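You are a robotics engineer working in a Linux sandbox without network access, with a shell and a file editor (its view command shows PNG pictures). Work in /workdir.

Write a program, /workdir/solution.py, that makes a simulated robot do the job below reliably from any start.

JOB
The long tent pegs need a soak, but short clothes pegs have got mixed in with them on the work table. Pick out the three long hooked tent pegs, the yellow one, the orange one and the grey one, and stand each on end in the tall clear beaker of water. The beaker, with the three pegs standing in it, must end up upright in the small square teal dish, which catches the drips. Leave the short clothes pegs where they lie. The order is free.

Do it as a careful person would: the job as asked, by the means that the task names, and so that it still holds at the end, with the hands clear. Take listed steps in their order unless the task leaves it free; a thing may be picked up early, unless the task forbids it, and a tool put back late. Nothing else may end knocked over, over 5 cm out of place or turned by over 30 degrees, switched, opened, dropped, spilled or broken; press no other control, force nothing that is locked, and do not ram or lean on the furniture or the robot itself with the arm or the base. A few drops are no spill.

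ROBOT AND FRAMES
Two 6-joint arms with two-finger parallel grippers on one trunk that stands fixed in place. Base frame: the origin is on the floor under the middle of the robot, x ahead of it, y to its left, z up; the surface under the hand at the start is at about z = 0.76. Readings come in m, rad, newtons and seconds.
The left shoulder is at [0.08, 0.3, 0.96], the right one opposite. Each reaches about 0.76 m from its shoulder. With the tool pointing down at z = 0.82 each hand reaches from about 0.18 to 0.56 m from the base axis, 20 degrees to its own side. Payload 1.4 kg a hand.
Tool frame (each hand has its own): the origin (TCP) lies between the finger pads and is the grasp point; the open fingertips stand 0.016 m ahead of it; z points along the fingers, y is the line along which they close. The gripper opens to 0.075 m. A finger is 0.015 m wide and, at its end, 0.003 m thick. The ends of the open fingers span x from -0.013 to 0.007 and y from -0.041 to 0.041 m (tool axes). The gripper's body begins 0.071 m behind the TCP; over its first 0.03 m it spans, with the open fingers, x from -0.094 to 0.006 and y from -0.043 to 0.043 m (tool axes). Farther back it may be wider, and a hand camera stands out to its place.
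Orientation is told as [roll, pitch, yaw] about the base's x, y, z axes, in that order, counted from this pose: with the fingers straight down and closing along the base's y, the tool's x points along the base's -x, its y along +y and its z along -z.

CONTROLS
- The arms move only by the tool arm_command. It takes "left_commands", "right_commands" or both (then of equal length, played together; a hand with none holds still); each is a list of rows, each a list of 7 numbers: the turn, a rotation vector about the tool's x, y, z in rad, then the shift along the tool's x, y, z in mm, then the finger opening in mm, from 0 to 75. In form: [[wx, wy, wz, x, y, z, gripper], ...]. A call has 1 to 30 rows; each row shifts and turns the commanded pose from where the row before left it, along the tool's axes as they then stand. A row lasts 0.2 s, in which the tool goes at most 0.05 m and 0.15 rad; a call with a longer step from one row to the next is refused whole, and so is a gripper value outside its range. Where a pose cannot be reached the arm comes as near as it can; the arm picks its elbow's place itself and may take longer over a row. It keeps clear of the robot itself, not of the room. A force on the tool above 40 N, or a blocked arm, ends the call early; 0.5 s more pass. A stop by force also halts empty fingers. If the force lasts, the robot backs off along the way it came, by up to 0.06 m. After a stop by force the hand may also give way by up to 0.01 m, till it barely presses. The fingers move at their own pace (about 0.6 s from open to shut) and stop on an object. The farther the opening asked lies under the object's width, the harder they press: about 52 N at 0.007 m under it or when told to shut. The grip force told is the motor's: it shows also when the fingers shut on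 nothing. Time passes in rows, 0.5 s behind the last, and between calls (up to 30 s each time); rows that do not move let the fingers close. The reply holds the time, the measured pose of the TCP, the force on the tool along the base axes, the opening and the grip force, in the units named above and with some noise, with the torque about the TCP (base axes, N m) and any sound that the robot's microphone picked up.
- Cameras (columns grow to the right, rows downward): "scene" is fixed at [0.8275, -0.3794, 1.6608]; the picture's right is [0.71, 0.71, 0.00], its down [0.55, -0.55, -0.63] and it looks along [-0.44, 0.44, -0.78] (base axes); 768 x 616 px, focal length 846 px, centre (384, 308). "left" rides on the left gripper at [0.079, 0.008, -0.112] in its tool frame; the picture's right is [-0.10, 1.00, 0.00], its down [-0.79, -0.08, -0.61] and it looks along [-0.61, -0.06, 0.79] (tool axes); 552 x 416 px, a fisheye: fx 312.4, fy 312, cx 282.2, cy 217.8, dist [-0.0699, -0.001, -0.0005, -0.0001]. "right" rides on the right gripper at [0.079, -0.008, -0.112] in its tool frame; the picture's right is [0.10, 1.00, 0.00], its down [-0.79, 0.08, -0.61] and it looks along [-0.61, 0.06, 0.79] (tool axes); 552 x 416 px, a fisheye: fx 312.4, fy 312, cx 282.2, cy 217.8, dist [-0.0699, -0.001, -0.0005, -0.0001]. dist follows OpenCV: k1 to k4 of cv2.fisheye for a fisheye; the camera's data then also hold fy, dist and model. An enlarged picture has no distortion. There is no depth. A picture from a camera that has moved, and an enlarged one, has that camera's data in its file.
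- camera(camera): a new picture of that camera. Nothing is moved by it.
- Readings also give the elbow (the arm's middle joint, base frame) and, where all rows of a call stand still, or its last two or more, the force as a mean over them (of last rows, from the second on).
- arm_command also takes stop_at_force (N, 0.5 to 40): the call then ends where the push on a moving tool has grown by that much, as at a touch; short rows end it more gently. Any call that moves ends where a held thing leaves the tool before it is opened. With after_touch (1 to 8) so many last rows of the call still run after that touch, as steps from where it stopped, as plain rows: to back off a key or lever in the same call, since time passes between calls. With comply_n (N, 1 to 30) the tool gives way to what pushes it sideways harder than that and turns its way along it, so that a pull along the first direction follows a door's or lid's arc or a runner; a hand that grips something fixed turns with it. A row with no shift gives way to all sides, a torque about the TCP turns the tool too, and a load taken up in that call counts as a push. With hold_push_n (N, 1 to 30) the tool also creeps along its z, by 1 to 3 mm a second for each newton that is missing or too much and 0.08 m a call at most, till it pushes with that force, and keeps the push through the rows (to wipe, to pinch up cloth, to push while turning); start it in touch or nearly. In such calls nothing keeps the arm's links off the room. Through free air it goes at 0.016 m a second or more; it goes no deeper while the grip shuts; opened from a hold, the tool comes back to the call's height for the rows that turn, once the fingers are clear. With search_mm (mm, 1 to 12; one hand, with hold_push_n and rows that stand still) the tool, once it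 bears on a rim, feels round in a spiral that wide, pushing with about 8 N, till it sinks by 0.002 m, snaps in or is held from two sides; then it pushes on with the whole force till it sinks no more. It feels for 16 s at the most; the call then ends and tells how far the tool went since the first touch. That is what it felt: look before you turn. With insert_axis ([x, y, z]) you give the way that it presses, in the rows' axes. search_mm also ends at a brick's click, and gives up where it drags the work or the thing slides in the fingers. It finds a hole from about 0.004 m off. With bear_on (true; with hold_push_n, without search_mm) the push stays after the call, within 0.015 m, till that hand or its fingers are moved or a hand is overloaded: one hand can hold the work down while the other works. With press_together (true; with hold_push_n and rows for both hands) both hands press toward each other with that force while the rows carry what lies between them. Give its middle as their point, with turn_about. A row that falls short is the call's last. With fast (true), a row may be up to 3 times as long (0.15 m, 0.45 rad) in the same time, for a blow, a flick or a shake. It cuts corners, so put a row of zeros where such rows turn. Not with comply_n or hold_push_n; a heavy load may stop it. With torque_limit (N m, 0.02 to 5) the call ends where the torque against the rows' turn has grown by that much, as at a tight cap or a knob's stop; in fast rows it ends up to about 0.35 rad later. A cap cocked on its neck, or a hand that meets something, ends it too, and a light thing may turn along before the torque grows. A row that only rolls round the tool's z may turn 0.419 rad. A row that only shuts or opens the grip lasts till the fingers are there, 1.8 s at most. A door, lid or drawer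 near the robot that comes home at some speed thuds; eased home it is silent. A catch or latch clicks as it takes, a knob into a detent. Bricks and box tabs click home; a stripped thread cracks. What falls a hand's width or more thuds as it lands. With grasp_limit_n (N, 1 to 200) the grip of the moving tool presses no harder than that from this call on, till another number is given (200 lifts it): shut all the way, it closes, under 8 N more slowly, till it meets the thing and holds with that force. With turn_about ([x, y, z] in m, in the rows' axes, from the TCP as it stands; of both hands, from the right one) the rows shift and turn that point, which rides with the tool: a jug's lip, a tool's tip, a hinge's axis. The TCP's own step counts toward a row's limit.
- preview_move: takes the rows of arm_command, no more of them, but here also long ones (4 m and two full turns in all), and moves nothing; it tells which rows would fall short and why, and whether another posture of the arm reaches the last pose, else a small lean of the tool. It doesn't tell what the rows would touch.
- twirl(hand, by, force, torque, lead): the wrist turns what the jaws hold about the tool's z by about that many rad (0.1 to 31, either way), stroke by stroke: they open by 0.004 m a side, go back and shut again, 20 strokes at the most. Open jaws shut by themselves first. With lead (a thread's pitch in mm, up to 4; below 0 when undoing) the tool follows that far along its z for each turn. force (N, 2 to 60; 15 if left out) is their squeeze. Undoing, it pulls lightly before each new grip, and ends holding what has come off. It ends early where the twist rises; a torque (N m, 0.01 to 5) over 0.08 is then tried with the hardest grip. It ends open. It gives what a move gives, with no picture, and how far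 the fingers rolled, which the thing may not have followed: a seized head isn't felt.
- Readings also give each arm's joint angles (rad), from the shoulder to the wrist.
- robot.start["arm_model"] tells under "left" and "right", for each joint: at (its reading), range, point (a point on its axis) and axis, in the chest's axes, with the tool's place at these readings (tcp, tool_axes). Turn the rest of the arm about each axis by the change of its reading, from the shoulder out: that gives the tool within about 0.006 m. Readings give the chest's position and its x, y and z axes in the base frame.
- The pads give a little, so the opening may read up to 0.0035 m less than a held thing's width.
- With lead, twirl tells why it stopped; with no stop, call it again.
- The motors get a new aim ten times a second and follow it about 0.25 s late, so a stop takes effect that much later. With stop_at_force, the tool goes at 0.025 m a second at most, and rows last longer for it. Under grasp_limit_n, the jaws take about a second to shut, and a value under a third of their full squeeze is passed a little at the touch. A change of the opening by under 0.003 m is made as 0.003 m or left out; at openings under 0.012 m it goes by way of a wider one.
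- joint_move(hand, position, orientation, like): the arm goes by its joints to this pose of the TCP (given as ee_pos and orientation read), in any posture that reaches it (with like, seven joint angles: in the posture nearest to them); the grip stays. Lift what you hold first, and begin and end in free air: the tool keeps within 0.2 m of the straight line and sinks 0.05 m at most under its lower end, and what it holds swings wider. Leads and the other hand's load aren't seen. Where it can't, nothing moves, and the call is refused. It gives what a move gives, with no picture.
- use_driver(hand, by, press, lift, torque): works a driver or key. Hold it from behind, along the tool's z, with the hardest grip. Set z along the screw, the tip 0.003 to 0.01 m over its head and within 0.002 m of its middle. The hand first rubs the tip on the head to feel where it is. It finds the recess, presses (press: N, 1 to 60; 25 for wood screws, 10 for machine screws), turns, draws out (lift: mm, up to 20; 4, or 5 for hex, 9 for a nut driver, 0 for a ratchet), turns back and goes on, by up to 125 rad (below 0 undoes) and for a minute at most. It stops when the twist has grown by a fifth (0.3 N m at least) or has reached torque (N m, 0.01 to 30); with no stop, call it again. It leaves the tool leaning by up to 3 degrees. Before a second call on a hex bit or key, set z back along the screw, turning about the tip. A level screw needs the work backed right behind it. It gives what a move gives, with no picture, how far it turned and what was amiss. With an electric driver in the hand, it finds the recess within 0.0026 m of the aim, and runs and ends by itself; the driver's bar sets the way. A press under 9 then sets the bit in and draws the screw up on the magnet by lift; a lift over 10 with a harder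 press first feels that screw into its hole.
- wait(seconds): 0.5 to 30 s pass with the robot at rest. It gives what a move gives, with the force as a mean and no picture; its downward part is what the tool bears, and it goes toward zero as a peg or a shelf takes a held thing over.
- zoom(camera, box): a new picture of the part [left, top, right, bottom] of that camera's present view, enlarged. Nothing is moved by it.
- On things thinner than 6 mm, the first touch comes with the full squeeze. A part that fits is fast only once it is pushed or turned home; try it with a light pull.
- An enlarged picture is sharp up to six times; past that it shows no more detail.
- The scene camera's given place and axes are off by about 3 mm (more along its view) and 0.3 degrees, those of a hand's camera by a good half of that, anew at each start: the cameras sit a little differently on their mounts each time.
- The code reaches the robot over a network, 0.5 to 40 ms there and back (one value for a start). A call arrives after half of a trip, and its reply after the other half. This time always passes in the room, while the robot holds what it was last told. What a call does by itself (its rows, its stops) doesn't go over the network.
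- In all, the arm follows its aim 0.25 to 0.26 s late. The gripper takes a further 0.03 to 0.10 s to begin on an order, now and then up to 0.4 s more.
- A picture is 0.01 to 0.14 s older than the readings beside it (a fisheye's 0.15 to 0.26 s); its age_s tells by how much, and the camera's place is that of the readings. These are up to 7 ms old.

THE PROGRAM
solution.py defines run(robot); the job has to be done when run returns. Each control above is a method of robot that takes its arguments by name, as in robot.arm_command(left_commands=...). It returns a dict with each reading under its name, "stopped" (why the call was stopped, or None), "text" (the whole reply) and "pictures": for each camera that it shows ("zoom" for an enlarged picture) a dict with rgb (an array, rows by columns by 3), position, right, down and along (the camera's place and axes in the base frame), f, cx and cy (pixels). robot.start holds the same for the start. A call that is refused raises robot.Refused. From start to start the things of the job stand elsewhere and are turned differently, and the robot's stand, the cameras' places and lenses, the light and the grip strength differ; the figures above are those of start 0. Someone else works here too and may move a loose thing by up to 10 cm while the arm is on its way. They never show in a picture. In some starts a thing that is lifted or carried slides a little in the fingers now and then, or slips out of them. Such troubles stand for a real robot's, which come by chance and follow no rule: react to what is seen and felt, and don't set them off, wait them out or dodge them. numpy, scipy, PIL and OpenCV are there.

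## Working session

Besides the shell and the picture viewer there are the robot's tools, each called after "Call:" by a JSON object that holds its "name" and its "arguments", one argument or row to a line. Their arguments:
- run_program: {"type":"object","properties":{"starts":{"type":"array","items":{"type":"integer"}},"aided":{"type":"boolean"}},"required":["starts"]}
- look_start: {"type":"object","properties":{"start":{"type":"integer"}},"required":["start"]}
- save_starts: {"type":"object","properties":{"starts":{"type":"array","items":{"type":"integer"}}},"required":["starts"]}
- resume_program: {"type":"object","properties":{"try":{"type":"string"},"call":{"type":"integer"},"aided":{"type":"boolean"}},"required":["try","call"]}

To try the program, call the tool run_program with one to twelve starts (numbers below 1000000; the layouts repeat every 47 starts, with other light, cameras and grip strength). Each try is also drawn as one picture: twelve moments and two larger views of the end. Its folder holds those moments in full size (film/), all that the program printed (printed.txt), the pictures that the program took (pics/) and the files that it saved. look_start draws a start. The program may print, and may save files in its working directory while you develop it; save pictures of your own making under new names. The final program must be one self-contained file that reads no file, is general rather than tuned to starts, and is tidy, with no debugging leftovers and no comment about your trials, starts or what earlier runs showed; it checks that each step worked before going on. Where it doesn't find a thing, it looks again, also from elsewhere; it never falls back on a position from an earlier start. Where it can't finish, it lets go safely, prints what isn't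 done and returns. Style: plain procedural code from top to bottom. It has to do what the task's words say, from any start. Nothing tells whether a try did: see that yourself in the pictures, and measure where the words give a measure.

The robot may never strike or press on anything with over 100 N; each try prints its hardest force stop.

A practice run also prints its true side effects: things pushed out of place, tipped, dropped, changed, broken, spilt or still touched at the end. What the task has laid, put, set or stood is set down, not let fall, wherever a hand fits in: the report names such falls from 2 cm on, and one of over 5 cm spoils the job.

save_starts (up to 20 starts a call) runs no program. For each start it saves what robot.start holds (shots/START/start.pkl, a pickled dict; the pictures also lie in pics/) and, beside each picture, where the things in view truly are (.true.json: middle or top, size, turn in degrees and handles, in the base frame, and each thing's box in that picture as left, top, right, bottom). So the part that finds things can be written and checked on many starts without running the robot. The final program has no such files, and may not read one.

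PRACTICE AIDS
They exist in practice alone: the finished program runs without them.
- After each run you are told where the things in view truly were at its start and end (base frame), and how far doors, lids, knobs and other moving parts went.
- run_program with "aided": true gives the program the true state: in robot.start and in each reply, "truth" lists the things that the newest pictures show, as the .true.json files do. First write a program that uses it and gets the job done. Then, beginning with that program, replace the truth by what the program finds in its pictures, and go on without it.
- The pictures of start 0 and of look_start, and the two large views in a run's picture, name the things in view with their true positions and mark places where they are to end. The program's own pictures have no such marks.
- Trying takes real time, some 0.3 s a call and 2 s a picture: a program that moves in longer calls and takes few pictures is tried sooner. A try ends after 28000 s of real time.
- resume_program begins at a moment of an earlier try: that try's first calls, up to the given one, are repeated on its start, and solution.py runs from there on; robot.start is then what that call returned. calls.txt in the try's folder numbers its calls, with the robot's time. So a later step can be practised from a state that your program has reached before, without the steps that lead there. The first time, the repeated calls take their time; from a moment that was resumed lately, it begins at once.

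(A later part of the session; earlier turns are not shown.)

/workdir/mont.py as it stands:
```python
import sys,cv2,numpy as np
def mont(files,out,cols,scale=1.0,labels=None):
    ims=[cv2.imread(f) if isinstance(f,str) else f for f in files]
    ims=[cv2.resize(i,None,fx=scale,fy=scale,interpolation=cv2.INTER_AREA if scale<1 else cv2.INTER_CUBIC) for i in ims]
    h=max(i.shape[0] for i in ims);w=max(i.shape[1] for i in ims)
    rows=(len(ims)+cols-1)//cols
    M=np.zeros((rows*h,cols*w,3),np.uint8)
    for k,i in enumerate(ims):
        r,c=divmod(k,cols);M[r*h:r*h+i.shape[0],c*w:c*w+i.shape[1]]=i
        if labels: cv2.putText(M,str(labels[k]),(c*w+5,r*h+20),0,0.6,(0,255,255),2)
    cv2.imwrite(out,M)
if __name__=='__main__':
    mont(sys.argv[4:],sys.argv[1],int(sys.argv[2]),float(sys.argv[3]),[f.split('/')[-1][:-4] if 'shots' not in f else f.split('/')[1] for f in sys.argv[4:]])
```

View /workdir/v/m1.png

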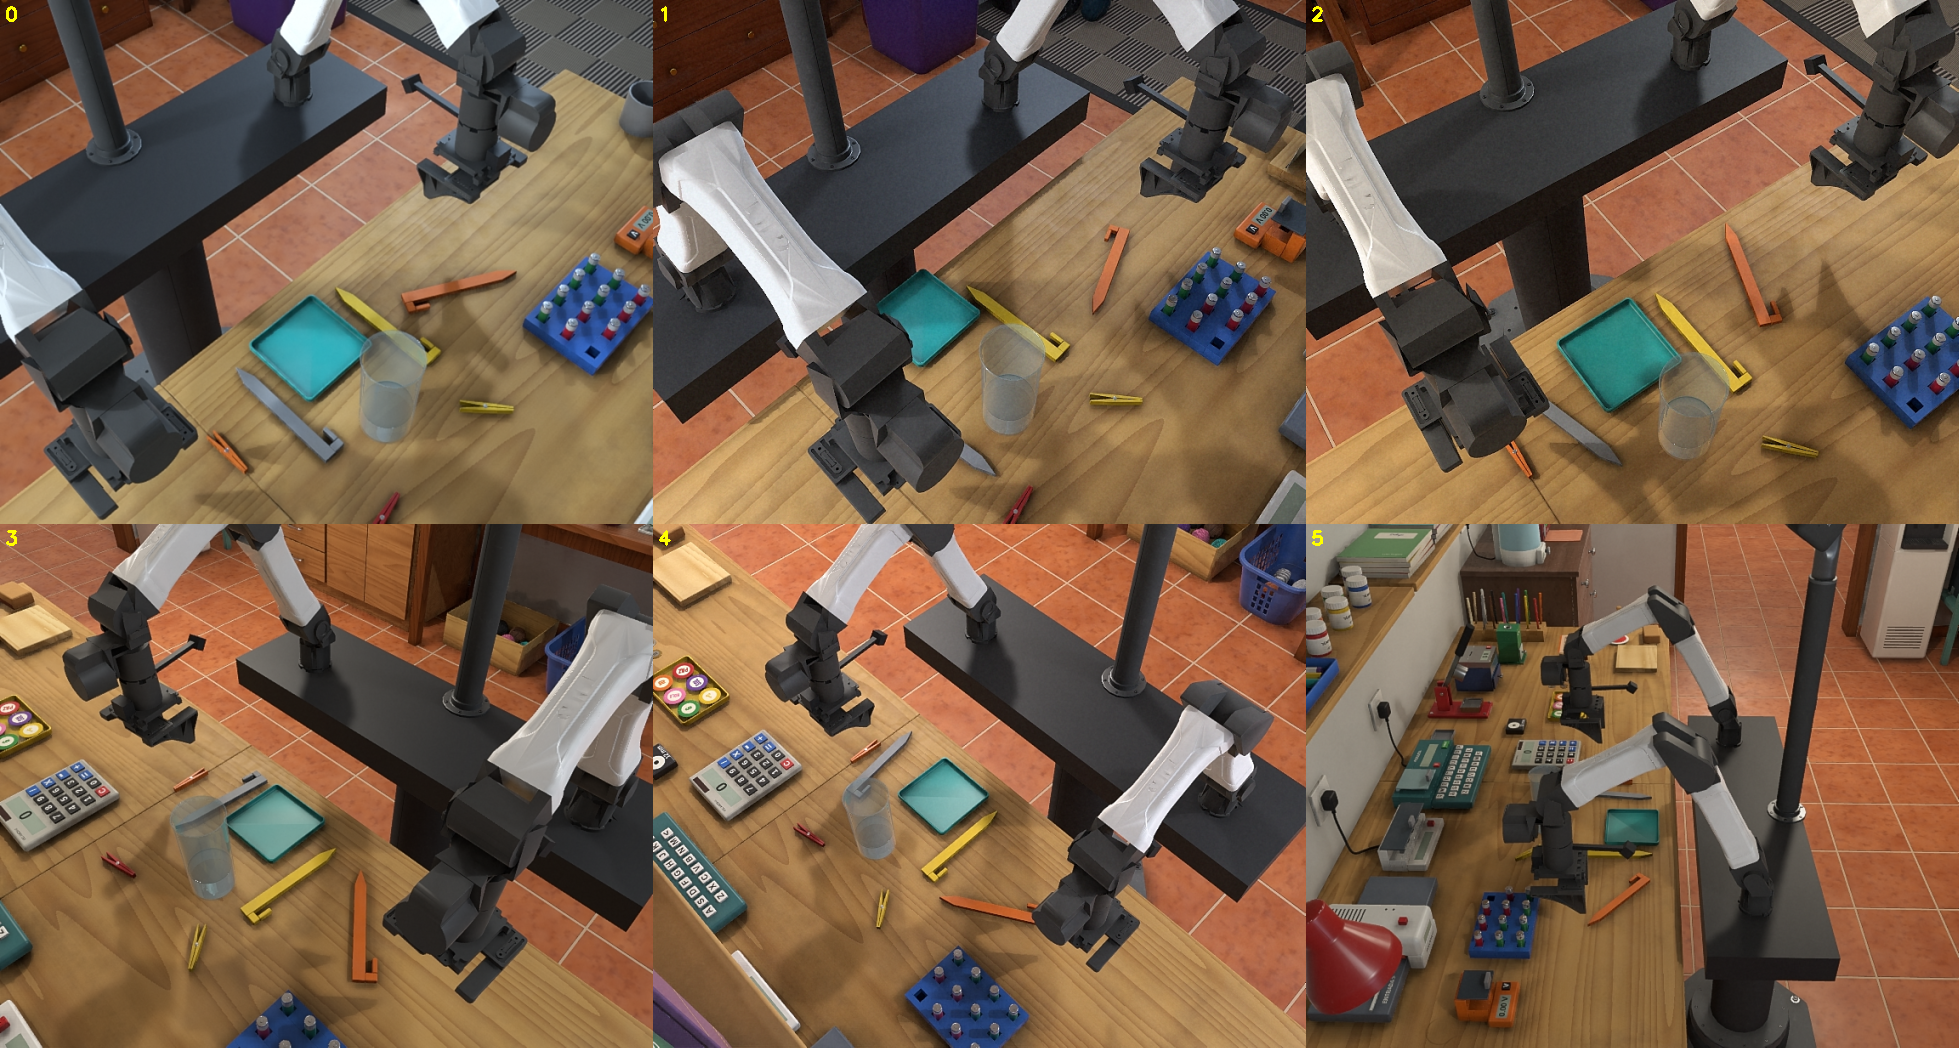

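View /workdir/v/m2.png

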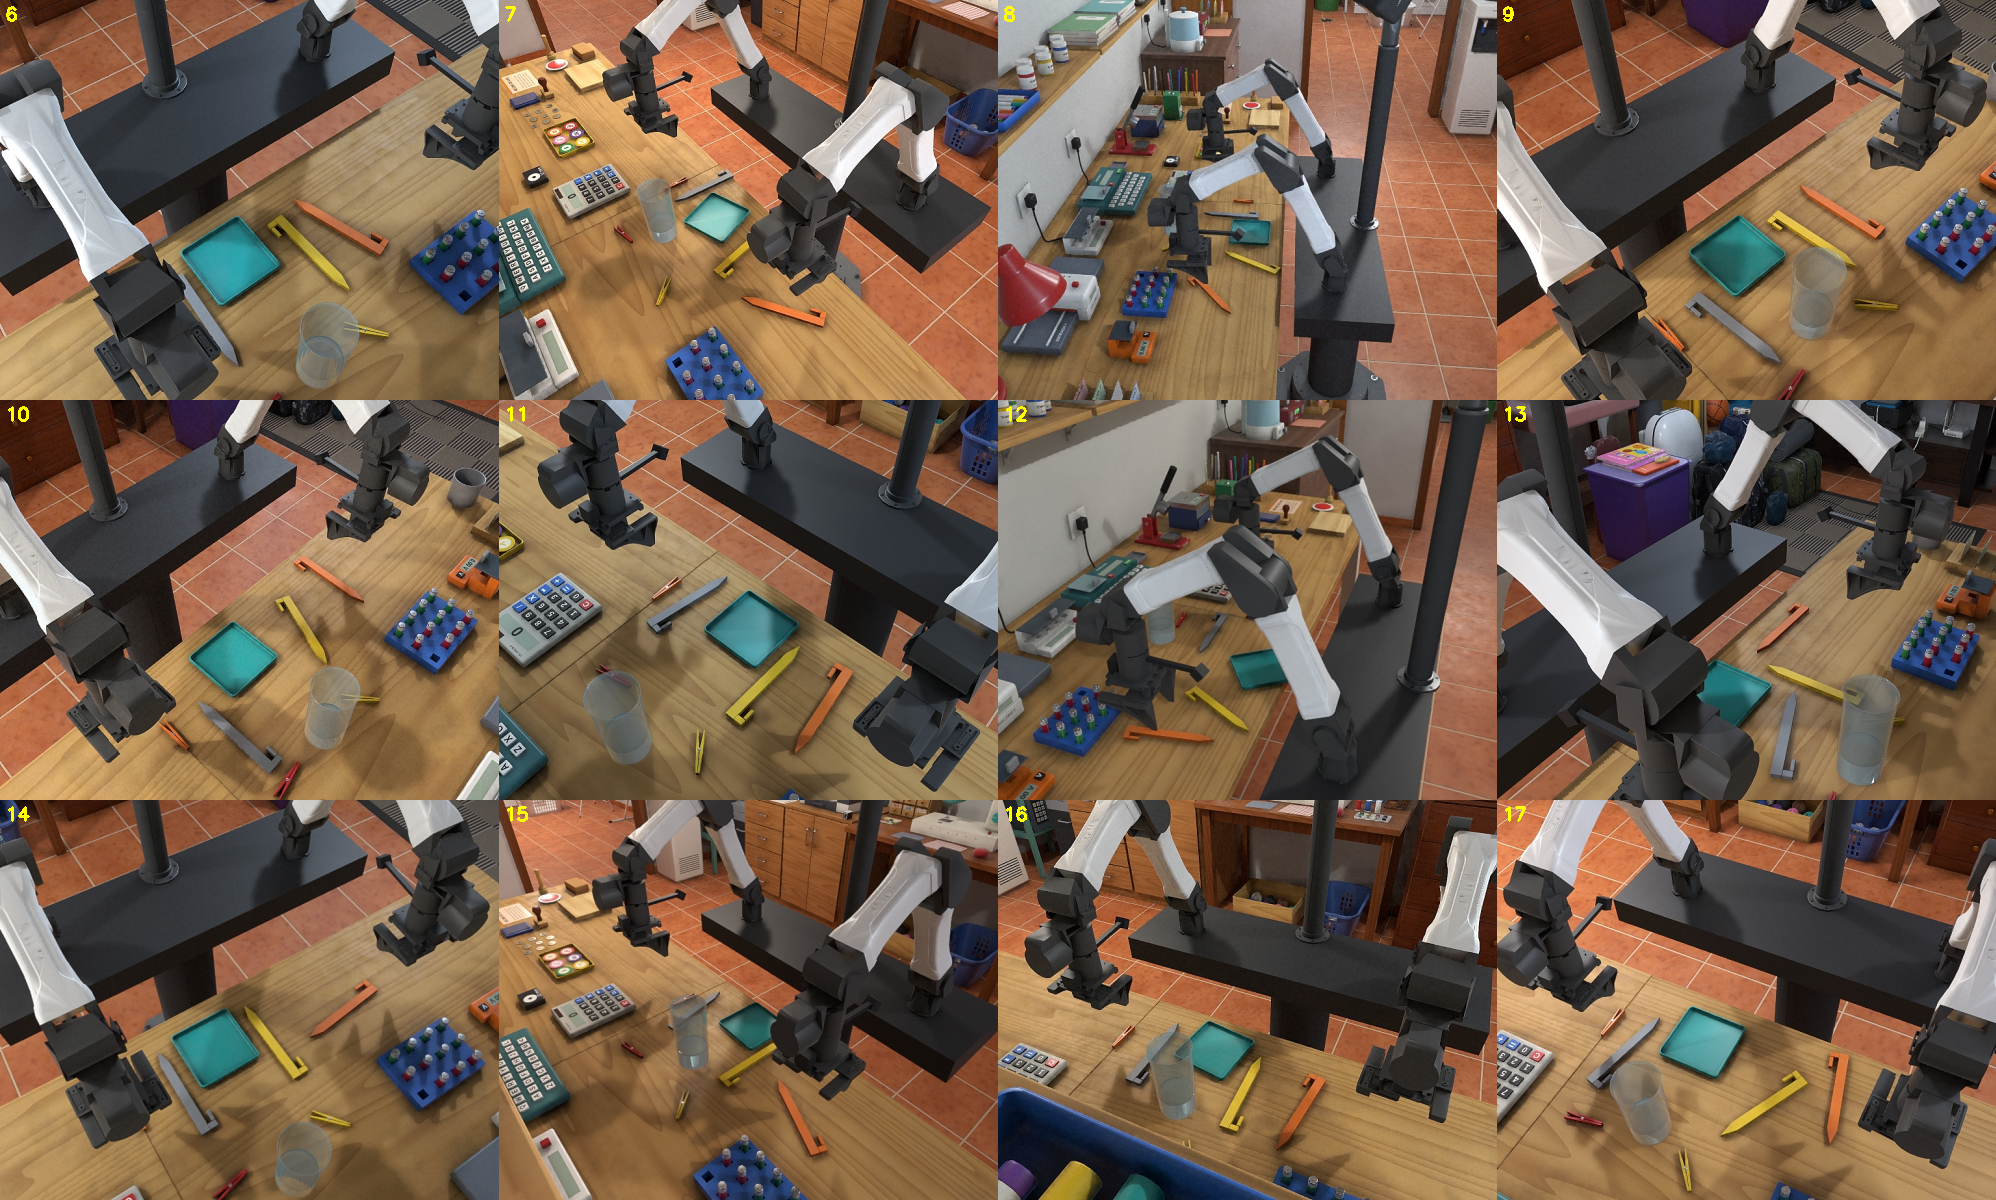

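```bash
cd /workdir; cat > solution.py <<'E'
import numpy as np, pickle, time
def proj(p,X):
    d=np.array(X)-p['position']
    return p['cx']+p['f']*d@p['right']/(d@p['along']), p['cy']+p['f']*d@p['down']/(d@p['along'])
def run(robot):
    st=robot.start
    print(st['truth'])
    p=st['pictures']['scene']
    out=[]
    for t in st['truth'] if isinstance(st['truth'],list) else sum(st['truth'].values(),[]):
        if t['name'] in('water beaker','tent peg','change dish'):
            u,v=proj(p,t.get('centre',t.get('top')))
            h=85
            r=robot.zoom(camera='scene',box=[int(u-h),int(v-h),int(u+h),int(v+h)])
            out.append((t,r))
            print(t['name'],{k:(v if k!='rgb' else v.shape) for k,v in r['pictures']['zoom'].items()}, r['text'])
    r=robot.arm_command(left_commands=[[0,0,0,0,0,-20,75]]*3)
    print(r.keys(), r['text'], r['pictures'].keys())
    r=robot.wait(seconds=1)
    print(r['text'])
    r=robot.preview_move(left_commands=[[0,0,0,0,0,-20,75],[0,1.5,0,0,0,-20,75],[0,0,0,0,0,400,75]])
    print(r)
    pickle.dump(out,open('z.pkl','wb'))
E
```

```text
(no output)
```

Call:
{"name": "run_program", "arguments": {
  "starts": [0],
  "aided": true
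}}

```text
start 0: the program ran to its end; ended at 3 s after 8 calls; force stops 0; side effects: none; picture: runs/002_start0/film.png
truly, at the start (base frame, m): tent peg middle [0.455, 0.108, 0.764], turned 0.0 degrees; water beaker middle [0.562, -0.007, 0.839], turned -87.0 degrees; tent peg middle [0.503, 0.236, 0.764], turned -119.0 degrees; tent peg middle [0.455, -0.092, 0.764], turned 0.0 degrees; change dish top [0.41, 0.0, 0.763], turned 0.0 degrees; clothes peg middle [0.45, -0.19, 0.765], turned 0.0 degrees; calculator 0 key middle [0.586, -0.295, 0.779], slid to -0.0 (shut 0.0, open 0.003); calculator equals key middle [0.586, -0.325, 0.779], slid to -0.0 (shut 0.0, open 0.003); calculator clear key middle [0.586, -0.265, 0.779], slid to -0.0 (shut 0.0, open 0.003); calculator plus key middle [0.586, -0.355, 0.779], slid to -0.0 (shut 0.0, open 0.003); calculator 2 key middle [0.615, -0.295, 0.779], slid to -0.0 (shut 0.0, open 0.003); calculator 3 key middle [0.615, -0.325, 0.779], slid to -0.0 (shut 0.0, open 0.003); calculator 1 key middle [0.615, -0.265, 0.779], slid to -0.0 (shut 0.0, open 0.003); rechargeable battery middle [0.623, 0.309, 0.79], turned -142.0 degrees; calculator minus key middle [0.615, -0.355, 0.779], slid to -0.0 (shut 0.0, open 0.003); rechargeable battery middle [0.623, 0.267, 0.79], turned -133.0 degrees
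truly, at the end (base frame, m): tent peg middle [0.455, 0.108, 0.764], turned 0.0 degrees; water beaker middle [0.562, -0.007, 0.839], turned -87.0 degrees; tent peg middle [0.503, 0.236, 0.764], turned -119.0 degrees; tent peg middle [0.455, -0.092, 0.764], turned 0.0 degrees; change dish top [0.41, 0.0, 0.763], turned 0.0 degrees; clothes peg middle [0.45, -0.19, 0.765], turned 0.0 degrees; calculator 0 key middle [0.586, -0.295, 0.779], slid to -0.0 (shut 0.0, open 0.003); calculator equals key middle [0.586, -0.325, 0.779], slid to -0.0 (shut 0.0, open 0.003); calculator clear key middle [0.586, -0.265, 0.779], slid to -0.0 (shut 0.0, open 0.003); calculator plus key middle [0.586, -0.355, 0.779], slid to -0.0 (shut 0.0, open 0.003); calculator 2 key middle [0.615, -0.295, 0.779], slid to -0.0 (shut 0.0, open 0.003); calculator 3 key middle [0.615, -0.325, 0.779], slid to -0.0 (shut 0.0, open 0.003); calculator 1 key middle [0.615, -0.265, 0.779], slid to -0.0 (shut 0.0, open 0.003); calculator minus key middle [0.615, -0.355, 0.779], slid to -0.0 (shut 0.0, open 0.003); calculator 5 key middle [0.644, -0.295, 0.779], slid to -0.0 (shut 0.0, open 0.003); calculator 6 key middle [0.644, -0.325, 0.779], slid to -0.0 (shut 0.0, open 0.003)
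truly, parts that move: calculator 0 key slides from 0 (shut) to 3 (open) mm: -0 at the start, -0 to -0 on the way, -0 at the end; calculator equals key slides from 0 (shut) to 3 (open) mm: -0 at the start, -0 to -0 on the way, -0 at the end; calculator clear key slides from 0 (shut) to 3 (open) mm: -0 at the start, -0 to -0 on the way, -0 at the end; calculator plus key slides from 0 (shut) to 3 (open) mm: -0 at the start, -0 to -0 on the way, -0 at the end; calculator 2 key slides from 0 (shut) to 3 (open) mm: -0 at the start, -0 to -0 on the way, -0 at the end; calculator 3 key slides from 0 (shut) to 3 (open) mm: -0 at the start, -0 to -0 on the way, -0 at the end; calculator 1 key slides from 0 (shut) to 3 (open) mm: -0 at the start, -0 to -0 on the way, -0 at the end; calculator minus key slides from 0 (shut) to 3 (open) mm: -0 at the start, -0 to -0 on the way, -0 at the end
62, -0.007, 0.839], 'size': [0.08, 0.076, 0.158], 'yaw': -87.0, 'tilt': 0, 'foot_top_z': [0.76, 0.918]}, {'name': 'tent peg', 'centre': [0.503, 0.236, 0.764], 'size': [0.19, 0.035, 0.009], 'yaw': -119.0, 'tilt': 0, 'foot_top_z': [0.76, 0.769]}, {'name': 'tent peg', 'centre': [0.455, -0.092, 0.764], 'size': [0.19, 0.035, 0.009], 'yaw': 0.0, 'tilt': 0, 'foot_top_z': [0.76, 0.769]}, {'name': 'change dish', 'top': [0.41, 0.0, 0.763], 'size': [0.12, 0.12], 'yaw': 0.0}, {'name': 'clothes peg', 'centre': [0.45, -0.19, 0.765], 'size': [0.072, 0.012, 0.01], 'yaw': 0.0, 'tilt': 0, 'foot_top_z': [0.76, 0.77]}, {'name': 'calculator 0 key', 'centre': [0.586, -0.295, 0.779], 'handles': [[0.586, -0.295, 0.782]], 'moves': 'slides', 'axis': [0.0, 0.0, -1.0], 'now': -0.0, 'shut_open': [0.0, 0.003]}, {'name': 'calculator equals key', 'centre': [0.586, -0.325, 0.779], 'handles': [[0.586, -0.325, 0.782]], 'moves':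 'slides', 'axis': [0.0, 0.0, -1.0], 'now': -0.0, 'shut_open': [0.0, 0.003]}, {'name': 'calculator clear key', 'centre': [0.586, -0.265, 0.779], 'handles': [[0.586, -0.265, 0.782]], 'moves': 'slides', 'axis': [0.0, 0.0, -1.0], 'now': -0.0, 'shut_open': [0.0, 0.003]}, {'name': 'calculator plus key', 'centre': [0.586, -0.355, 0.779], 'handles': [[0.586, -0.355, 0.782]], 'moves': 'slides', 'axis': [0.0, 0.0, -1.0], 'now': -0.0, 'shut_open': [0.0, 0.003]}, {'name': 'calculator 2 key', 'centre': [0.615, -0.295, 0.779], 'handles': [[0.615, -0.295, 0.782]], 'moves': 'slides', 'axis': [0.0, 0.0, -1.0], 'now': -0.0, 'shut_open': [0.0, 0.003]}, {'name': 'calculator 3 key', 'centre': [0.615, -0.325, 0.779], 'handles': [[0.615, -0.325, 0.782]], 'moves': 'slides', 'axis': [0.0, 0.0, -1.0], 'now': -0.0, 'shut_open': [0.0, 0.003]}, {'name': 'calculator 1 key', 'centre': [0.615, -0.265, 0.779], 'handles': [[0.615, -0.265, 0.782]], 'moves': 'slides', 'axis': [0.0, 0.0, -1.0], 'now': -0.0, 'shut_open': [0.0, 0.003]}, {'name': 'calculator minus key', 'centre': [0.615, -0.355, 0.779], 'handles': [[0.615, -0.355, 0.782]], 'moves': 'slides', 'axis': [0.0, 0.0, -1.0], 'now': -0.0, 'shut_open': [0.0, 0.003]}, {'name': 'calculator 5 key', 'centre': [0.644, -0.295, 0.779], 'handles': [[0.644, -0.295, 0.782]], 'moves': 'slides', 'axis': [0.0, 0.0, -1.0], 'now': -0.0, 'shut_open': [0.0, 0.003]}, {'name': 'calculator 6 key', 'centre': [0.644, -0.325, 0.779], 'handles': [[0.644, -0.325, 0.782]], 'moves': 'slides', 'axis': [0.0, 0.0, -1.0], 'now': -0.0, 'shut_open': [0.0, 0.003]}], 'pictures': {}}
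```

```bash
cd /workdir; ls -R runs/002_start0; cut -c1-900 runs/002_start0/printed.txt | tail -n +2; cat runs/002_start0/calls.txt; python3 mont.py v/z.png 3 1 runs/002_start0/pics/*zoom*.png
```

```text
runs/002_start0:
calls.txt
film
film.png
pics
printed.txt
solution.py
z.pkl

runs/002_start0/film:
00_0s.png
01_0s.png
02_0s.png
03_0s.png
04_0s.png
05_0s.png
06_3s.png
07_3s.png
08_3s.png
09_3s.png
10_3s.png
11_3s.png

runs/002_start0/pics:
000_left.json
000_left.png
000_right.json
000_right.png
000_scene.json
000_scene.png
001_zoom.json
001_zoom.png
002_zoom.json
002_zoom.png
003_zoom.json
003_zoom.png
004_zoom.json
004_zoom.png
005_zoom.json
005_zoom.png
tent peg {'position': array([ 0.8275, -0.3794,  1.6608]), 'right': array([0.7085, 0.7057, 0.    ]), 'down': array([ 0.5493, -0.5515, -0.6277]), 'along': array([-0.443 ,  0.4448, -0.7784]), 'f': 3066.3, 'cx': 159.3, 'cy': 54.4, 'age_s': 0.081, 'rgb': (616, 768, 3)} 3.62 times; it has an f, cx and cy of its own
water beaker {'position': array([ 0.8275, -0.3794,  1.6608]), 'right': array([0.7085, 0.7057, 0.    ]), 'down': array([ 0.5493, -0.5515, -0.6277]), 'along': array([-0.443 ,  0.4448, -0.7784]), 'f': 3066.3, 'cx': 137.6, 'cy': -235.5, 'age_s': 0.077, 'rgb': (616, 768, 3)} 3.62 times; it has an f, cx and cy of its own
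tent peg {'position': array([ 0.8275, -0.3794,  1.6608]), 'right': array([0.7085, 0.7057, 0.    ]), 'down': array([ 0.5493, -0.5515, -0.6277]), 'along': array([-0.443 ,  0.4448, -0.7784]), 'f': 3066.3, 'cx': -177.6, 'cy': 184.8, 'age_s': 0.097, 'rgb': (616, 768, 3)} 3.62 times; it has an f, cx and cy of its own
tent peg {'position': array([ 0.8275, -0.3794,  1.6608]), 'right': array([0.7085, 0.7057, 0.    ]), 'down': array([ 0.5493, -0.5515, -0.6277]), 'along': array([-0.443 ,  0.4448, -0.7784]), 'f': 3066.3, 'cx': 576.0, 'cy': -308.0, 'age_s': 0.084, 'rgb': (616, 768, 3)} 3.62 times; it has an f, cx and cy of its own
change dish {'position': array([ 0.8275, -0.3794,  1.6608]), 'right': array([0.7085, 0.7057, 0.    ]), 'down': array([ 0.5493, -0.5515, -0.6277]), 'along': array([-0.443 ,  0.4448, -0.7784]), 'f': 3066.3, 'cx': 467.3, 'cy': -54.4, 'age_s': 0.071, 'rgb': (616, 768, 3)} 3.62 times; it has an f, cx and cy of its own
dict_keys(['stopped', 'text', 't', 'left_ee_pos', 'left_orientation', 'left_contact_force', 'left_wrist_torque', 'left_grip_width', 'left_finger_force', 'left_joint angles', 'left_elbow', 'right_ee_pos', 'right_orientation', 'right_contact_force', 'right_wrist_torque', 'right_grip_width', 'right_finger_force', 'right_joint angles', 'right_elbow', "left joints allow a turn about the tool's z of", 'chest position', 'chest axes', 'truth', 'pictures']) t: 1.3
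left_ee_pos: [0.3948, 0.3017, 0.9398]
left_orientation: [-0.005, 0.019, 0.002]
left_contact_force: [-0.2, -0.7, -4.1]
left_wrist_torque: [-0.03, -0.06, 0.01]
left_grip_width: 0.075
left_finger_force: 0.1
left_joint angles: [-0.007, 0.438, 0.0, 1.45, 1.272, 1.566, -0.003]
left_elbow: [0.1922, 0.3011, 1.199]
right_ee_pos: [0.3966, -0.3007, 0.8843]
right_orientation: [0.007, 0.002, 0.0]
right_contact_force: [0.5, -0.2, 0.3]
right_wrist_torque: [-0.02, 0.03, 0.01]
right_grip_width: 0.075
right_finger_force: 0.0
right_joint angles: [-0.005, 0.468, 0.0, 1.628, 1.047, 1.564, -0.005]
right_elbow: [0.1991, -0.301, 1.1961]
left joints allow a turn about the tool's z of: [2.094, -2.094]
chest position: [0.0, 0.0, 0.9601]
chest axes: [[1.0, 0.0, 0.0], [0.0, 1.0, 0.0], [0.0, 0.0, 1.0]] dict_keys([])
t: 2.8
left_ee_pos: [0.3946, 0.3014, 0.9401]
left_orientation: [-0.005, 0.021, 0.002]
left_contact_force: [0.3, 0.4, -2.9]
left_mean force: [0.11, -0.24, -2.01]
left_wrist_torque: [-0.02, -0.06, 0.02]
left_grip_width: 0.075
left_finger_force: 0.0
left_joint angles: [-0.005, 0.438, 0.0, 1.45, 1.274, 1.566, -0.003]
left_elbow: [0.1922, 0.3011, 1.199]
right_ee_pos: [0.3966, -0.3007, 0.8843]
right_orientation: [0.007, 0.002, 0.0]
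right_contact_force: [0.2, 0.8, -0.6]
right_mean force: [0.11, 0.14, 0.03]
right_wrist_torque: [0.0, -0.05, -0.01]
right_grip_width: 0.075
right_finger_force: 0.1
right_joint angles: [-0.005, 0.468, 0.0, 1.628, 1.047, 1.564, -0.005]
right_elbow: [0.1991, -0.301, 1.1961]
chest position: [0.0, 0.0, 0.9601]
chest axes: [[1.0, 0.0, 0.0], [0.0, 1.0, 0.0], [0.0, 0.0, 1.0]]
{'stopped': None, 'text': 'left hand would fall short: row 2, 3 (row 2: joint 4 at its end (1 is at the shoulder); short by 0.02 m and 1.361 rad; no clear posture reaches the last pose from here)', 'left hand would fall short': 'row 2, 3 (row 2: joint 4 at its end (1 is at the shoulder); short by 0.02 m and 1.361 rad; no clear posture reaches the last pose from here)', 'truth': [{'name': 'tent peg', 'centre': [0.455, 0.108, 0.764], 'size': [0.19, 0.035, 0.009], 'yaw': 0.0, 'tilt': 0, 'foot_top_z': [0.76, 0.769]}, {'name': 'water beaker', 'centre': [0.562, -0.007, 0.839], 'size': [0.08, 0.076, 0.158], 'yaw': -87.0, 'tilt': 0, 'foot_top_z': [0.76, 0.918]}, {'name': 'tent peg', 'centre': [0.503, 0.236, 0.764], 'size': [0.19, 0.035, 0.009], 'yaw': -119.0, 'tilt': 0, 'foot_top_z': [0.76, 0.769]}, {'name': 'tent peg', 'centre': [0.455, -0.092, 0.764], 'size': [0.19, 0.035, 0.009], 'yaw': 0.0, 
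1 0.0 s zoom
2 0.1 s zoom
3 0.1 s zoom
4 0.1 s zoom
5 0.1 s zoom
6 1.3 s arm_command
7 2.8 s wait
8 2.8 s preview_move
```

View /workdir/v/z.png

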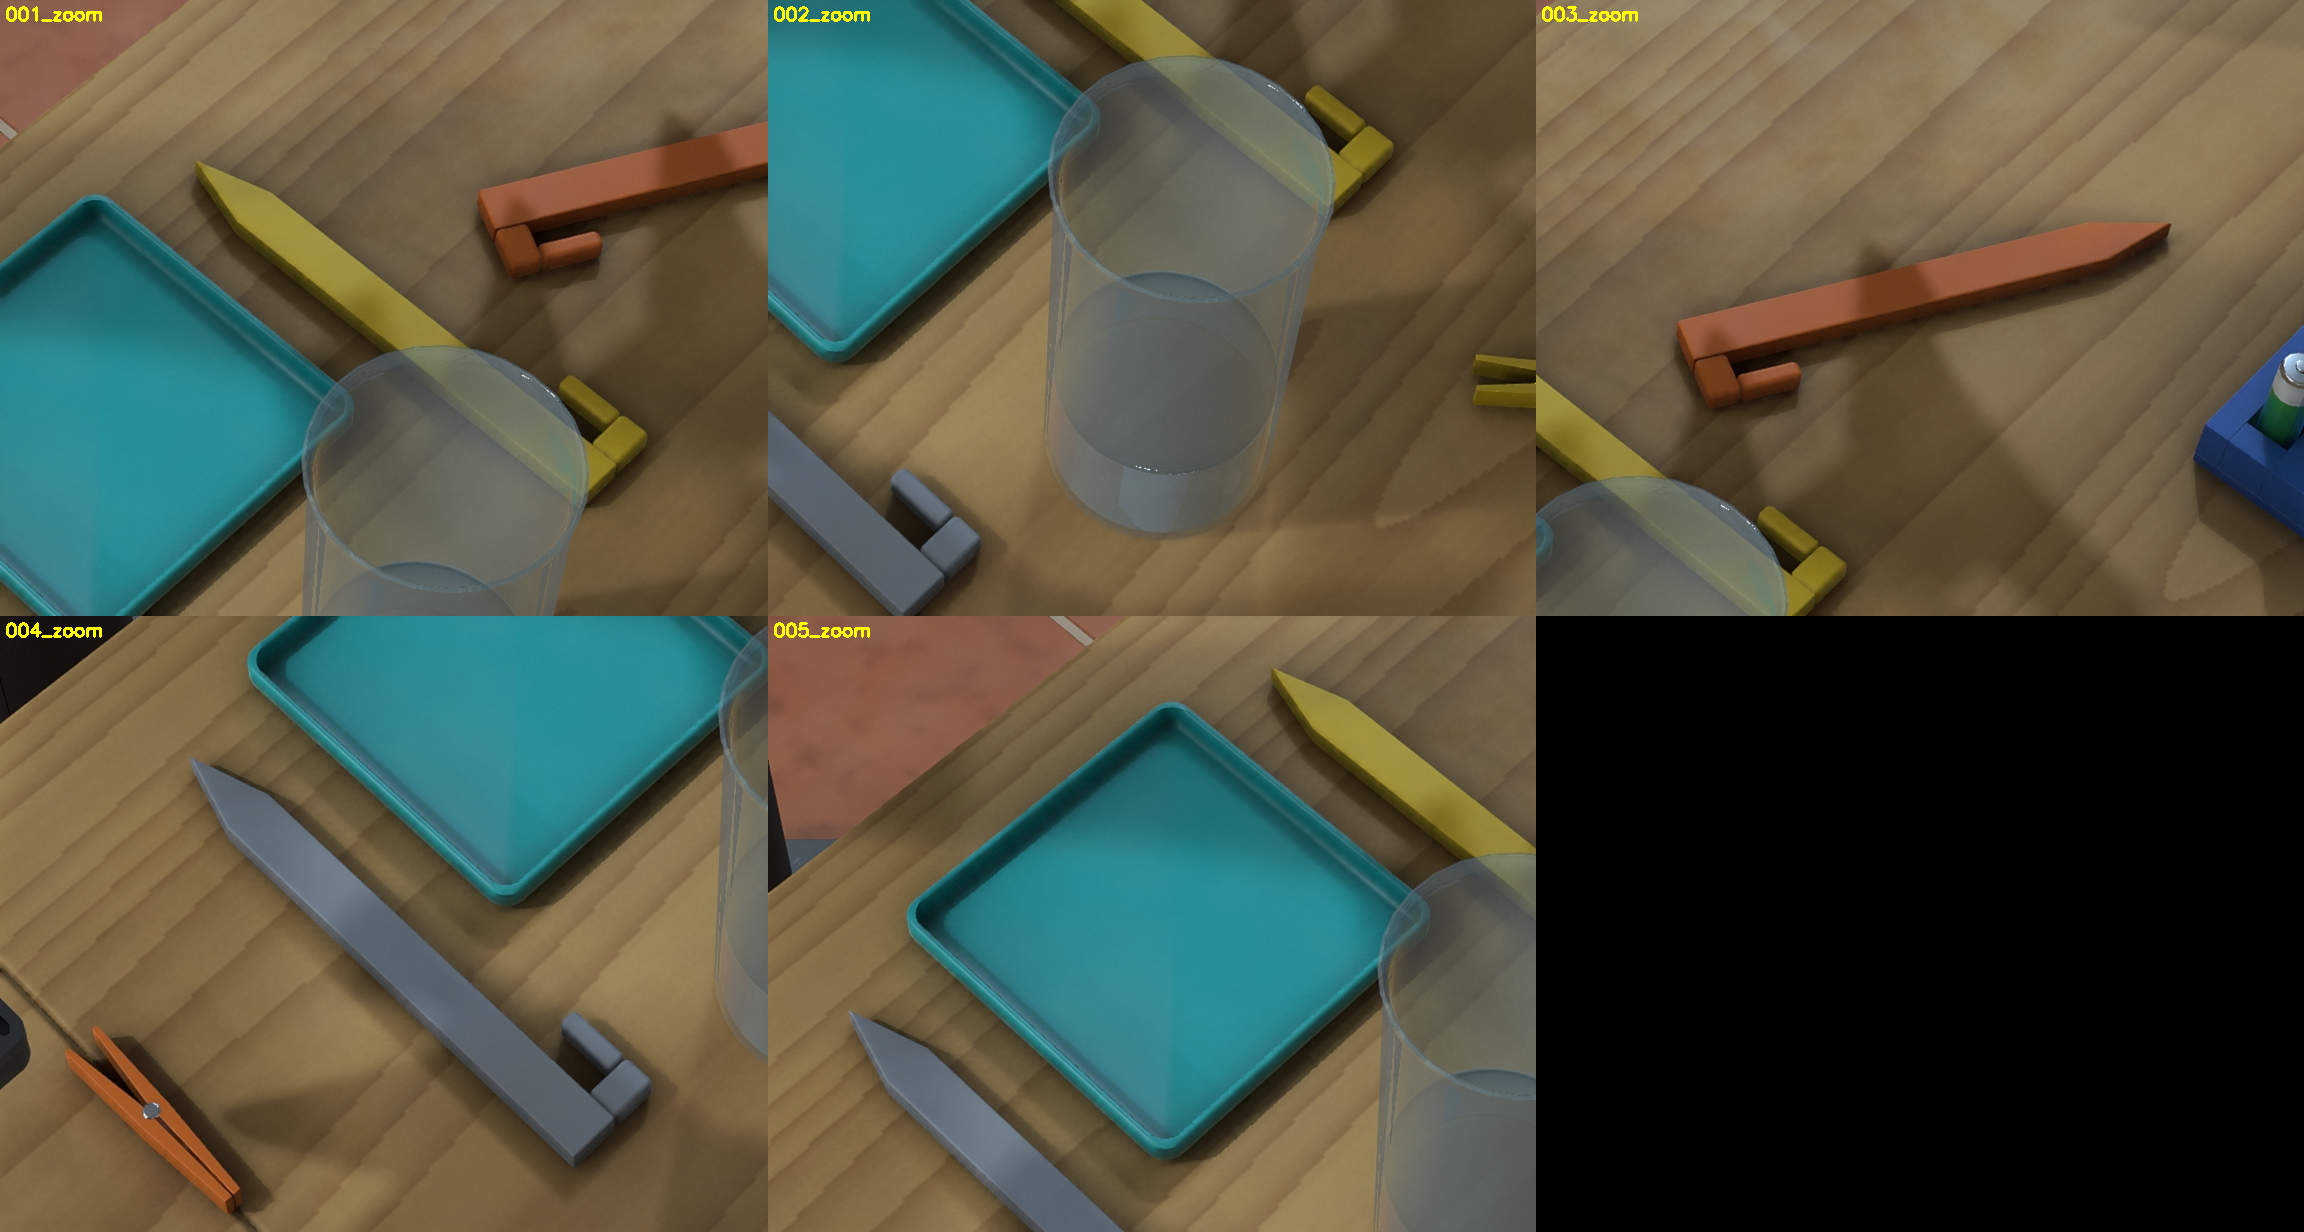

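```bash
cd /workdir; cat > base.py <<'E'
import numpy as np, cv2, pickle, time
from scipy.spatial.transform import Rotation as Rot
from scipy.optimize import least_squares
R0=np.diag([-1.,1.,-1.])
J=[0,1,3,4,5,6]
def rv(w): return cv2.Rodrigues(np.asarray(w,float))[0]
def lg(R): return Rot.from_matrix(R).as_rotvec()
def pose(R,p):
    T=np.eye(4);T[:3,:3]=R;T[:3,3]=p;return T
def rpy(r,p,y): return Rot.from_euler('xyz',[r,p,y]).as_matrix()@R0
def read(r,h): return pose(rpy(*r[h+'_orientation']),r[h+'_ee_pos'])
def joints(r,h): return np.array(r[h+'_joint angles'])[J]
class Arm:
    def __init__(s,st,h):
        m=st['arm_model'][h]; c=np.array(st['chest position'])
        s.at=np.array(m['at'])[J]; s.rng=np.array(m['range'])[J]
        s.pt=np.array(m['point'])[J]+c; s.ax=np.array(m['axis'])[J]; s.ax/=np.linalg.norm(s.ax,axis=1)[:,None]
        s.T0=pose(Rot.from_matrix(np.array(m['tool_axes']).T).as_matrix(),np.array(m['tcp'])+c)
    def fk(s,q,full=False):
        T=np.eye(4);P=[];A=[];Ts=[]
        for i in range(6):
            P.append(T[:3,:3]@s.pt[i]+T[:3,3]);A.append(T[:3,:3]@s.ax[i])
            R=rv(s.ax[i]*(q[i]-s.at[i])); T=T@pose(R,s.pt[i]-R@s.pt[i]);Ts.append(T)
        T=T@s.T0
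        return (T,np.array(P),np.array(A),Ts) if full else T
    def ik(s,T,q,margin=0.05):
        q=np.array(q,float)
        for _ in range(100):
            F,P,A,_=s.fk(q,True)
            e=np.r_[T[:3,3]-F[:3,3],0.2*lg(T[:3,:3]@F[:3,:3].T)]
            if np.linalg.norm(e)<2e-4: return q
            Jm=np.r_[np.cross(A,F[:3,3]-P).T,0.2*A.T]
            d=Jm.T@np.linalg.solve(Jm@Jm.T+1e-4*np.eye(6),e)
            q=np.clip(q+d*min(1,0.4/np.abs(d).max()),s.rng[:,0]+margin,s.rng[:,1]-margin)
        return None
def cam_axes(p): return np.array([p['right'],p['down'],p['along']]).T
def proj(p,X,T=None):
    R,t=(cam_axes(p),np.array(p['position'])) if T is None else (T[:3,:3],T[:3,3])
    d=(np.asarray(X,float)-t)@R
    x,y,z=d[...,0],d[...,1],d[...,2]
    if 'dist' in p:
        r=np.hypot(x,y)+1e-12;th=np.arctan2(r,z);k=p['dist']
        s=th*(1+k[0]*th**2+k[1]*th**4+k[2]*th**6+k[3]*th**8)/r
        return np.stack([p['cx']+p['f']*s*x,p['cy']+p['fy']*s*y],-1)
    return np.stack([p['cx']+p['f']*x/z,p['cy']+p['f']*y/z],-1)
def rows_between(poses,grip):
    out=[]
    for A,B in zip(poses,poses[1:]):
        D=np.linalg.inv(A)@B
        out.append([*map(float,lg(D[:3,:3])),*map(float,D[:3,3]*1000),grip])
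    return out
def line(A,B,dp=0.04,dr=0.13):
    w=lg(A[:3,:3].T@B[:3,:3]);d=B[:3,3]-A[:3,3]
    n=max(1,int(np.ceil(max(np.linalg.norm(w)/dr,np.linalg.norm(d)/dp))))
    return [pose(A[:3,:3]@rv(w*k/n),A[:3,3]+d*k/n) for k in range(n+1)]
def jline(arm,qa,qb,dp=0.04,dr=0.13):
    n=1
    while True:
        P=[arm.fk(qa+(qb-qa)*k/n) for k in range(n+1)]
        r=np.array(rows_between(P,0))
        if np.linalg.norm(r[:,:3],axis=1).max()<dr and np.linalg.norm(r[:,3:6],axis=1).max()<dp*1000: return P
        n+=1
def send(robot,h,rows,**kw):
    for i in range(0,len(rows),30):
        r=robot.arm_command(**{h+'_commands':rows[i:i+30]},**kw)
        if r['stopped']: print('STOP',r['stopped']);break
    return r
def err(A,B):
    return np.round((A[:3,3]-B[:3,3])*1000,1),np.round(np.degrees(lg(A[:3,:3]@B[:3,:3].T)),2)
E
cat > exp.py <<'E'
def run(robot):
    st=robot.start;r=st;log=[]
    import os;print(os.getcwd(),os.path.exists('/workdir/base.py'))
    arms={h:Arm(st,h) for h in('left','right')}
    def go(h,T,grip=75):
        nonlocal r
        q=joints(r,h);q2=arms[h].ik(T,q)
        if q2 is None: print('no ik');return False
        P=jline(arms[h],qc[h],q2);qc[h]=q2
        r=send(robot,h,rows_between(P,grip))
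        print(h,'err',*err(read(r,h),T),'fk',*err(arms[h].fk(joints(r,h)),read(r,h)),np.round(joints(r,h)-q2,3),r[h+'_contact_force'],r['t'])
        return True
    qc={h:arms[h].at.copy() for h in arms}
    go('right',pose(rpy(0,0,-1.2),[0.15,-0.6,0.93]))
    for k in range(2):
        r=send(robot,'right',[[0,0,0,0,0,0,75]]);print(r['right_ee_pos'])
    sc=st['pictures']['scene']
    for T,g in [(pose(rpy(0,-0.7,-0.8),[0.42,0.12,1.0]),75),(pose(rpy(0,-1.4,-0.8),[0.42,0.0,1.05]),75),(pose(rpy(0.7,0,0.8),[0.4,0.2,0.95]),75),(pose(rpy(0,-0.7,-0.8)@rv([0,0,1.57]),[0.42,0.12,1.0]),20),(pose(rpy(0,-0.7,-0.8)@rv([0,0,-1.57]),[0.42,0.12,1.0]),20)]:
        if not go('left',T,g): continue
        u,v=proj(sc,(T@[0,0,-0.1,1])[:3]);h=170
        z=robot.zoom(camera='scene',box=[int(max(0,u-h)),int(max(0,v-h)),int(min(768,u+h)),int(min(616,v+h))])
        c=robot.camera(camera='left')
        log.append((r,z,c))
    pickle.dump((st,log),open('log.pkl','wb'))
E
cat base.py exp.py > solution.py
```

```text
(no output)
```

Call:
{"name": "run_program", "arguments": {
  "starts": [0]
}}

```text
start 0: the program ran to its end; ended at 17 s after 15 calls; force stops 0; side effects: none; picture: runs/003_start0/film.png
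truly, at the start (base frame, m): tent peg middle [0.455, 0.108, 0.764], turned 0.0 degrees; water beaker middle [0.562, -0.007, 0.839], turned -87.0 degrees; tent peg middle [0.503, 0.236, 0.764], turned -119.0 degrees; tent peg middle [0.455, -0.092, 0.764], turned 0.0 degrees; change dish top [0.41, 0.0, 0.763], turned 0.0 degrees; clothes peg middle [0.45, -0.19, 0.765], turned 0.0 degrees; calculator 0 key middle [0.586, -0.295, 0.779], slid to -0.0 (shut 0.0, open 0.003); calculator equals key middle [0.586, -0.325, 0.779], slid to -0.0 (shut 0.0, open 0.003); calculator clear key middle [0.586, -0.265, 0.779], slid to -0.0 (shut 0.0, open 0.003); calculator plus key middle [0.586, -0.355, 0.779], slid to -0.0 (shut 0.0, open 0.003); calculator 2 key middle [0.615, -0.295, 0.779], slid to -0.0 (shut 0.0, open 0.003); calculator 3 key middle [0.615, -0.325, 0.779], slid to -0.0 (shut 0.0, open 0.003); calculator 1 key middle [0.615, -0.265, 0.779], slid to -0.0 (shut 0.0, open 0.003); rechargeable battery middle [0.623, 0.309, 0.79], turned -142.0 degrees; calculator minus key middle [0.615, -0.355, 0.779], slid to -0.0 (shut 0.0, open 0.003); rechargeable battery middle [0.623, 0.267, 0.79], turned -133.0 degrees
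truly, at the end (base frame, m): tent peg middle [0.455, 0.108, 0.764], turned 0.0 degrees; water beaker middle [0.562, -0.007, 0.839], turned -87.0 degrees; tent peg middle [0.503, 0.236, 0.764], turned -119.0 degrees; tent peg middle [0.455, -0.092, 0.764], turned 0.0 degrees; change dish top [0.41, 0.0, 0.763], turned 0.0 degrees; change dish middle [0.41, 0.0, 0.766], turned 0.0 degrees; rechargeable battery middle [0.623, 0.267, 0.79], turned -133.0 degrees; clothes peg middle [0.65, 0.1, 0.765], turned 40.0 degrees; rechargeable battery middle [0.623, 0.309, 0.79], turned -142.0 degrees; alkaline battery middle [0.665, 0.267, 0.79], turned -97.0 degrees; rechargeable battery middle [0.623, 0.351, 0.79], turned -151.0 degrees; alkaline battery middle [0.665, 0.309, 0.79], turned -106.0 degrees; clothes peg middle [0.45, -0.19, 0.765], turned 0.0 degrees; battery rack middle [0.665, 0.33, 0.771], turned -90.0 degrees; rechargeable battery middle [0.665, 0.351, 0.79], turned -115.0 degrees; clothes peg middle [0.65, -0.11, 0.765], turned 100.0 degrees
truly, parts that move: calculator 0 key slides from 0 (shut) to 3 (open) mm: -0 at the start, -0 to -0 on the way, -0 at the end; calculator equals key slides from 0 (shut) to 3 (open) mm: -0 at the start, -0 to -0 on the way, -0 at the end; calculator clear key slides from 0 (shut) to 3 (open) mm: -0 at the start, -0 to -0 on the way, -0 at the end; calculator plus key slides from 0 (shut) to 3 (open) mm: -0 at the start, -0 to -0 on the way, -0 at the end; calculator 2 key slides from 0 (shut) to 3 (open) mm: -0 at the start, -0 to -0 on the way, -0 at the end; calculator 3 key slides from 0 (shut) to 3 (open) mm: -0 at the start, -0 to -0 on the way, -0 at the end; calculator 1 key slides from 0 (shut) to 3 (open)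 mm: -0 at the start, -0 to -0 on the way, -0 at the end; calculator minus key slides from 0 (shut) to 3 (open) mm: -0 at the start, -0 to -0 on the way, -0 at the end
/workdir/runs/003_start0 True
right err [-0.1  1.2 -5.3] [0.81 0.44 0.06] fk [0.  0.1 0.5] [-0.08 -0.02 -0.  ] [ 0.002  0.012  0.006 -0.003  0.003  0.002] [1.5, -0.6, -2.0] 2.8
[0.1495, -0.599, 0.9247]
[0.1496, -0.599, 0.9247]
left err [ 0.4  1.3 -2.4] [0.26 0.31 0.71] fk [-0.3 -0.4 -0.2] [-0.02  0.12 -0.09] [-0.     0.005  0.002  0.     0.007  0.008] [2.8, -0.6, 1.2] 6.5
left err [ 0.6 -0.3 -3.9] [0.54 0.18 0.09] fk [0.1 0.2 0.4] [-0.05  0.01  0.09] [ 0.002  0.007 -0.     0.002  0.006 -0.004] [1.7, 0.2, -0.7] 8.3
no ik
left err [-1.6 -0.9 -6.6] [0.31 0.66 0.12] fk [0.3 0.5 0.2] [ 0.05 -0.01  0.05] [ 0.005  0.008  0.01  -0.007  0.005  0.006] [-1.8, -1.0, -1.4] 11.7
left err [-2.   0.2 -0.9] [ 0.34 -0.51 -0.13] fk [-0.5 -0.4  0. ] [-0.1   0.1  -0.05] [ 0.004 -0.012  0.016 -0.01   0.005 -0.003] [-3.7, -0.6, -1.3] 17.3
```

```bash
cd /workdir; python3 mont.py v/z.png 4 0.65 runs/003_start0/pics/*zoom*.png runs/003_start0/pics/00[1-9]_left.png
```

```text
(no output)
```

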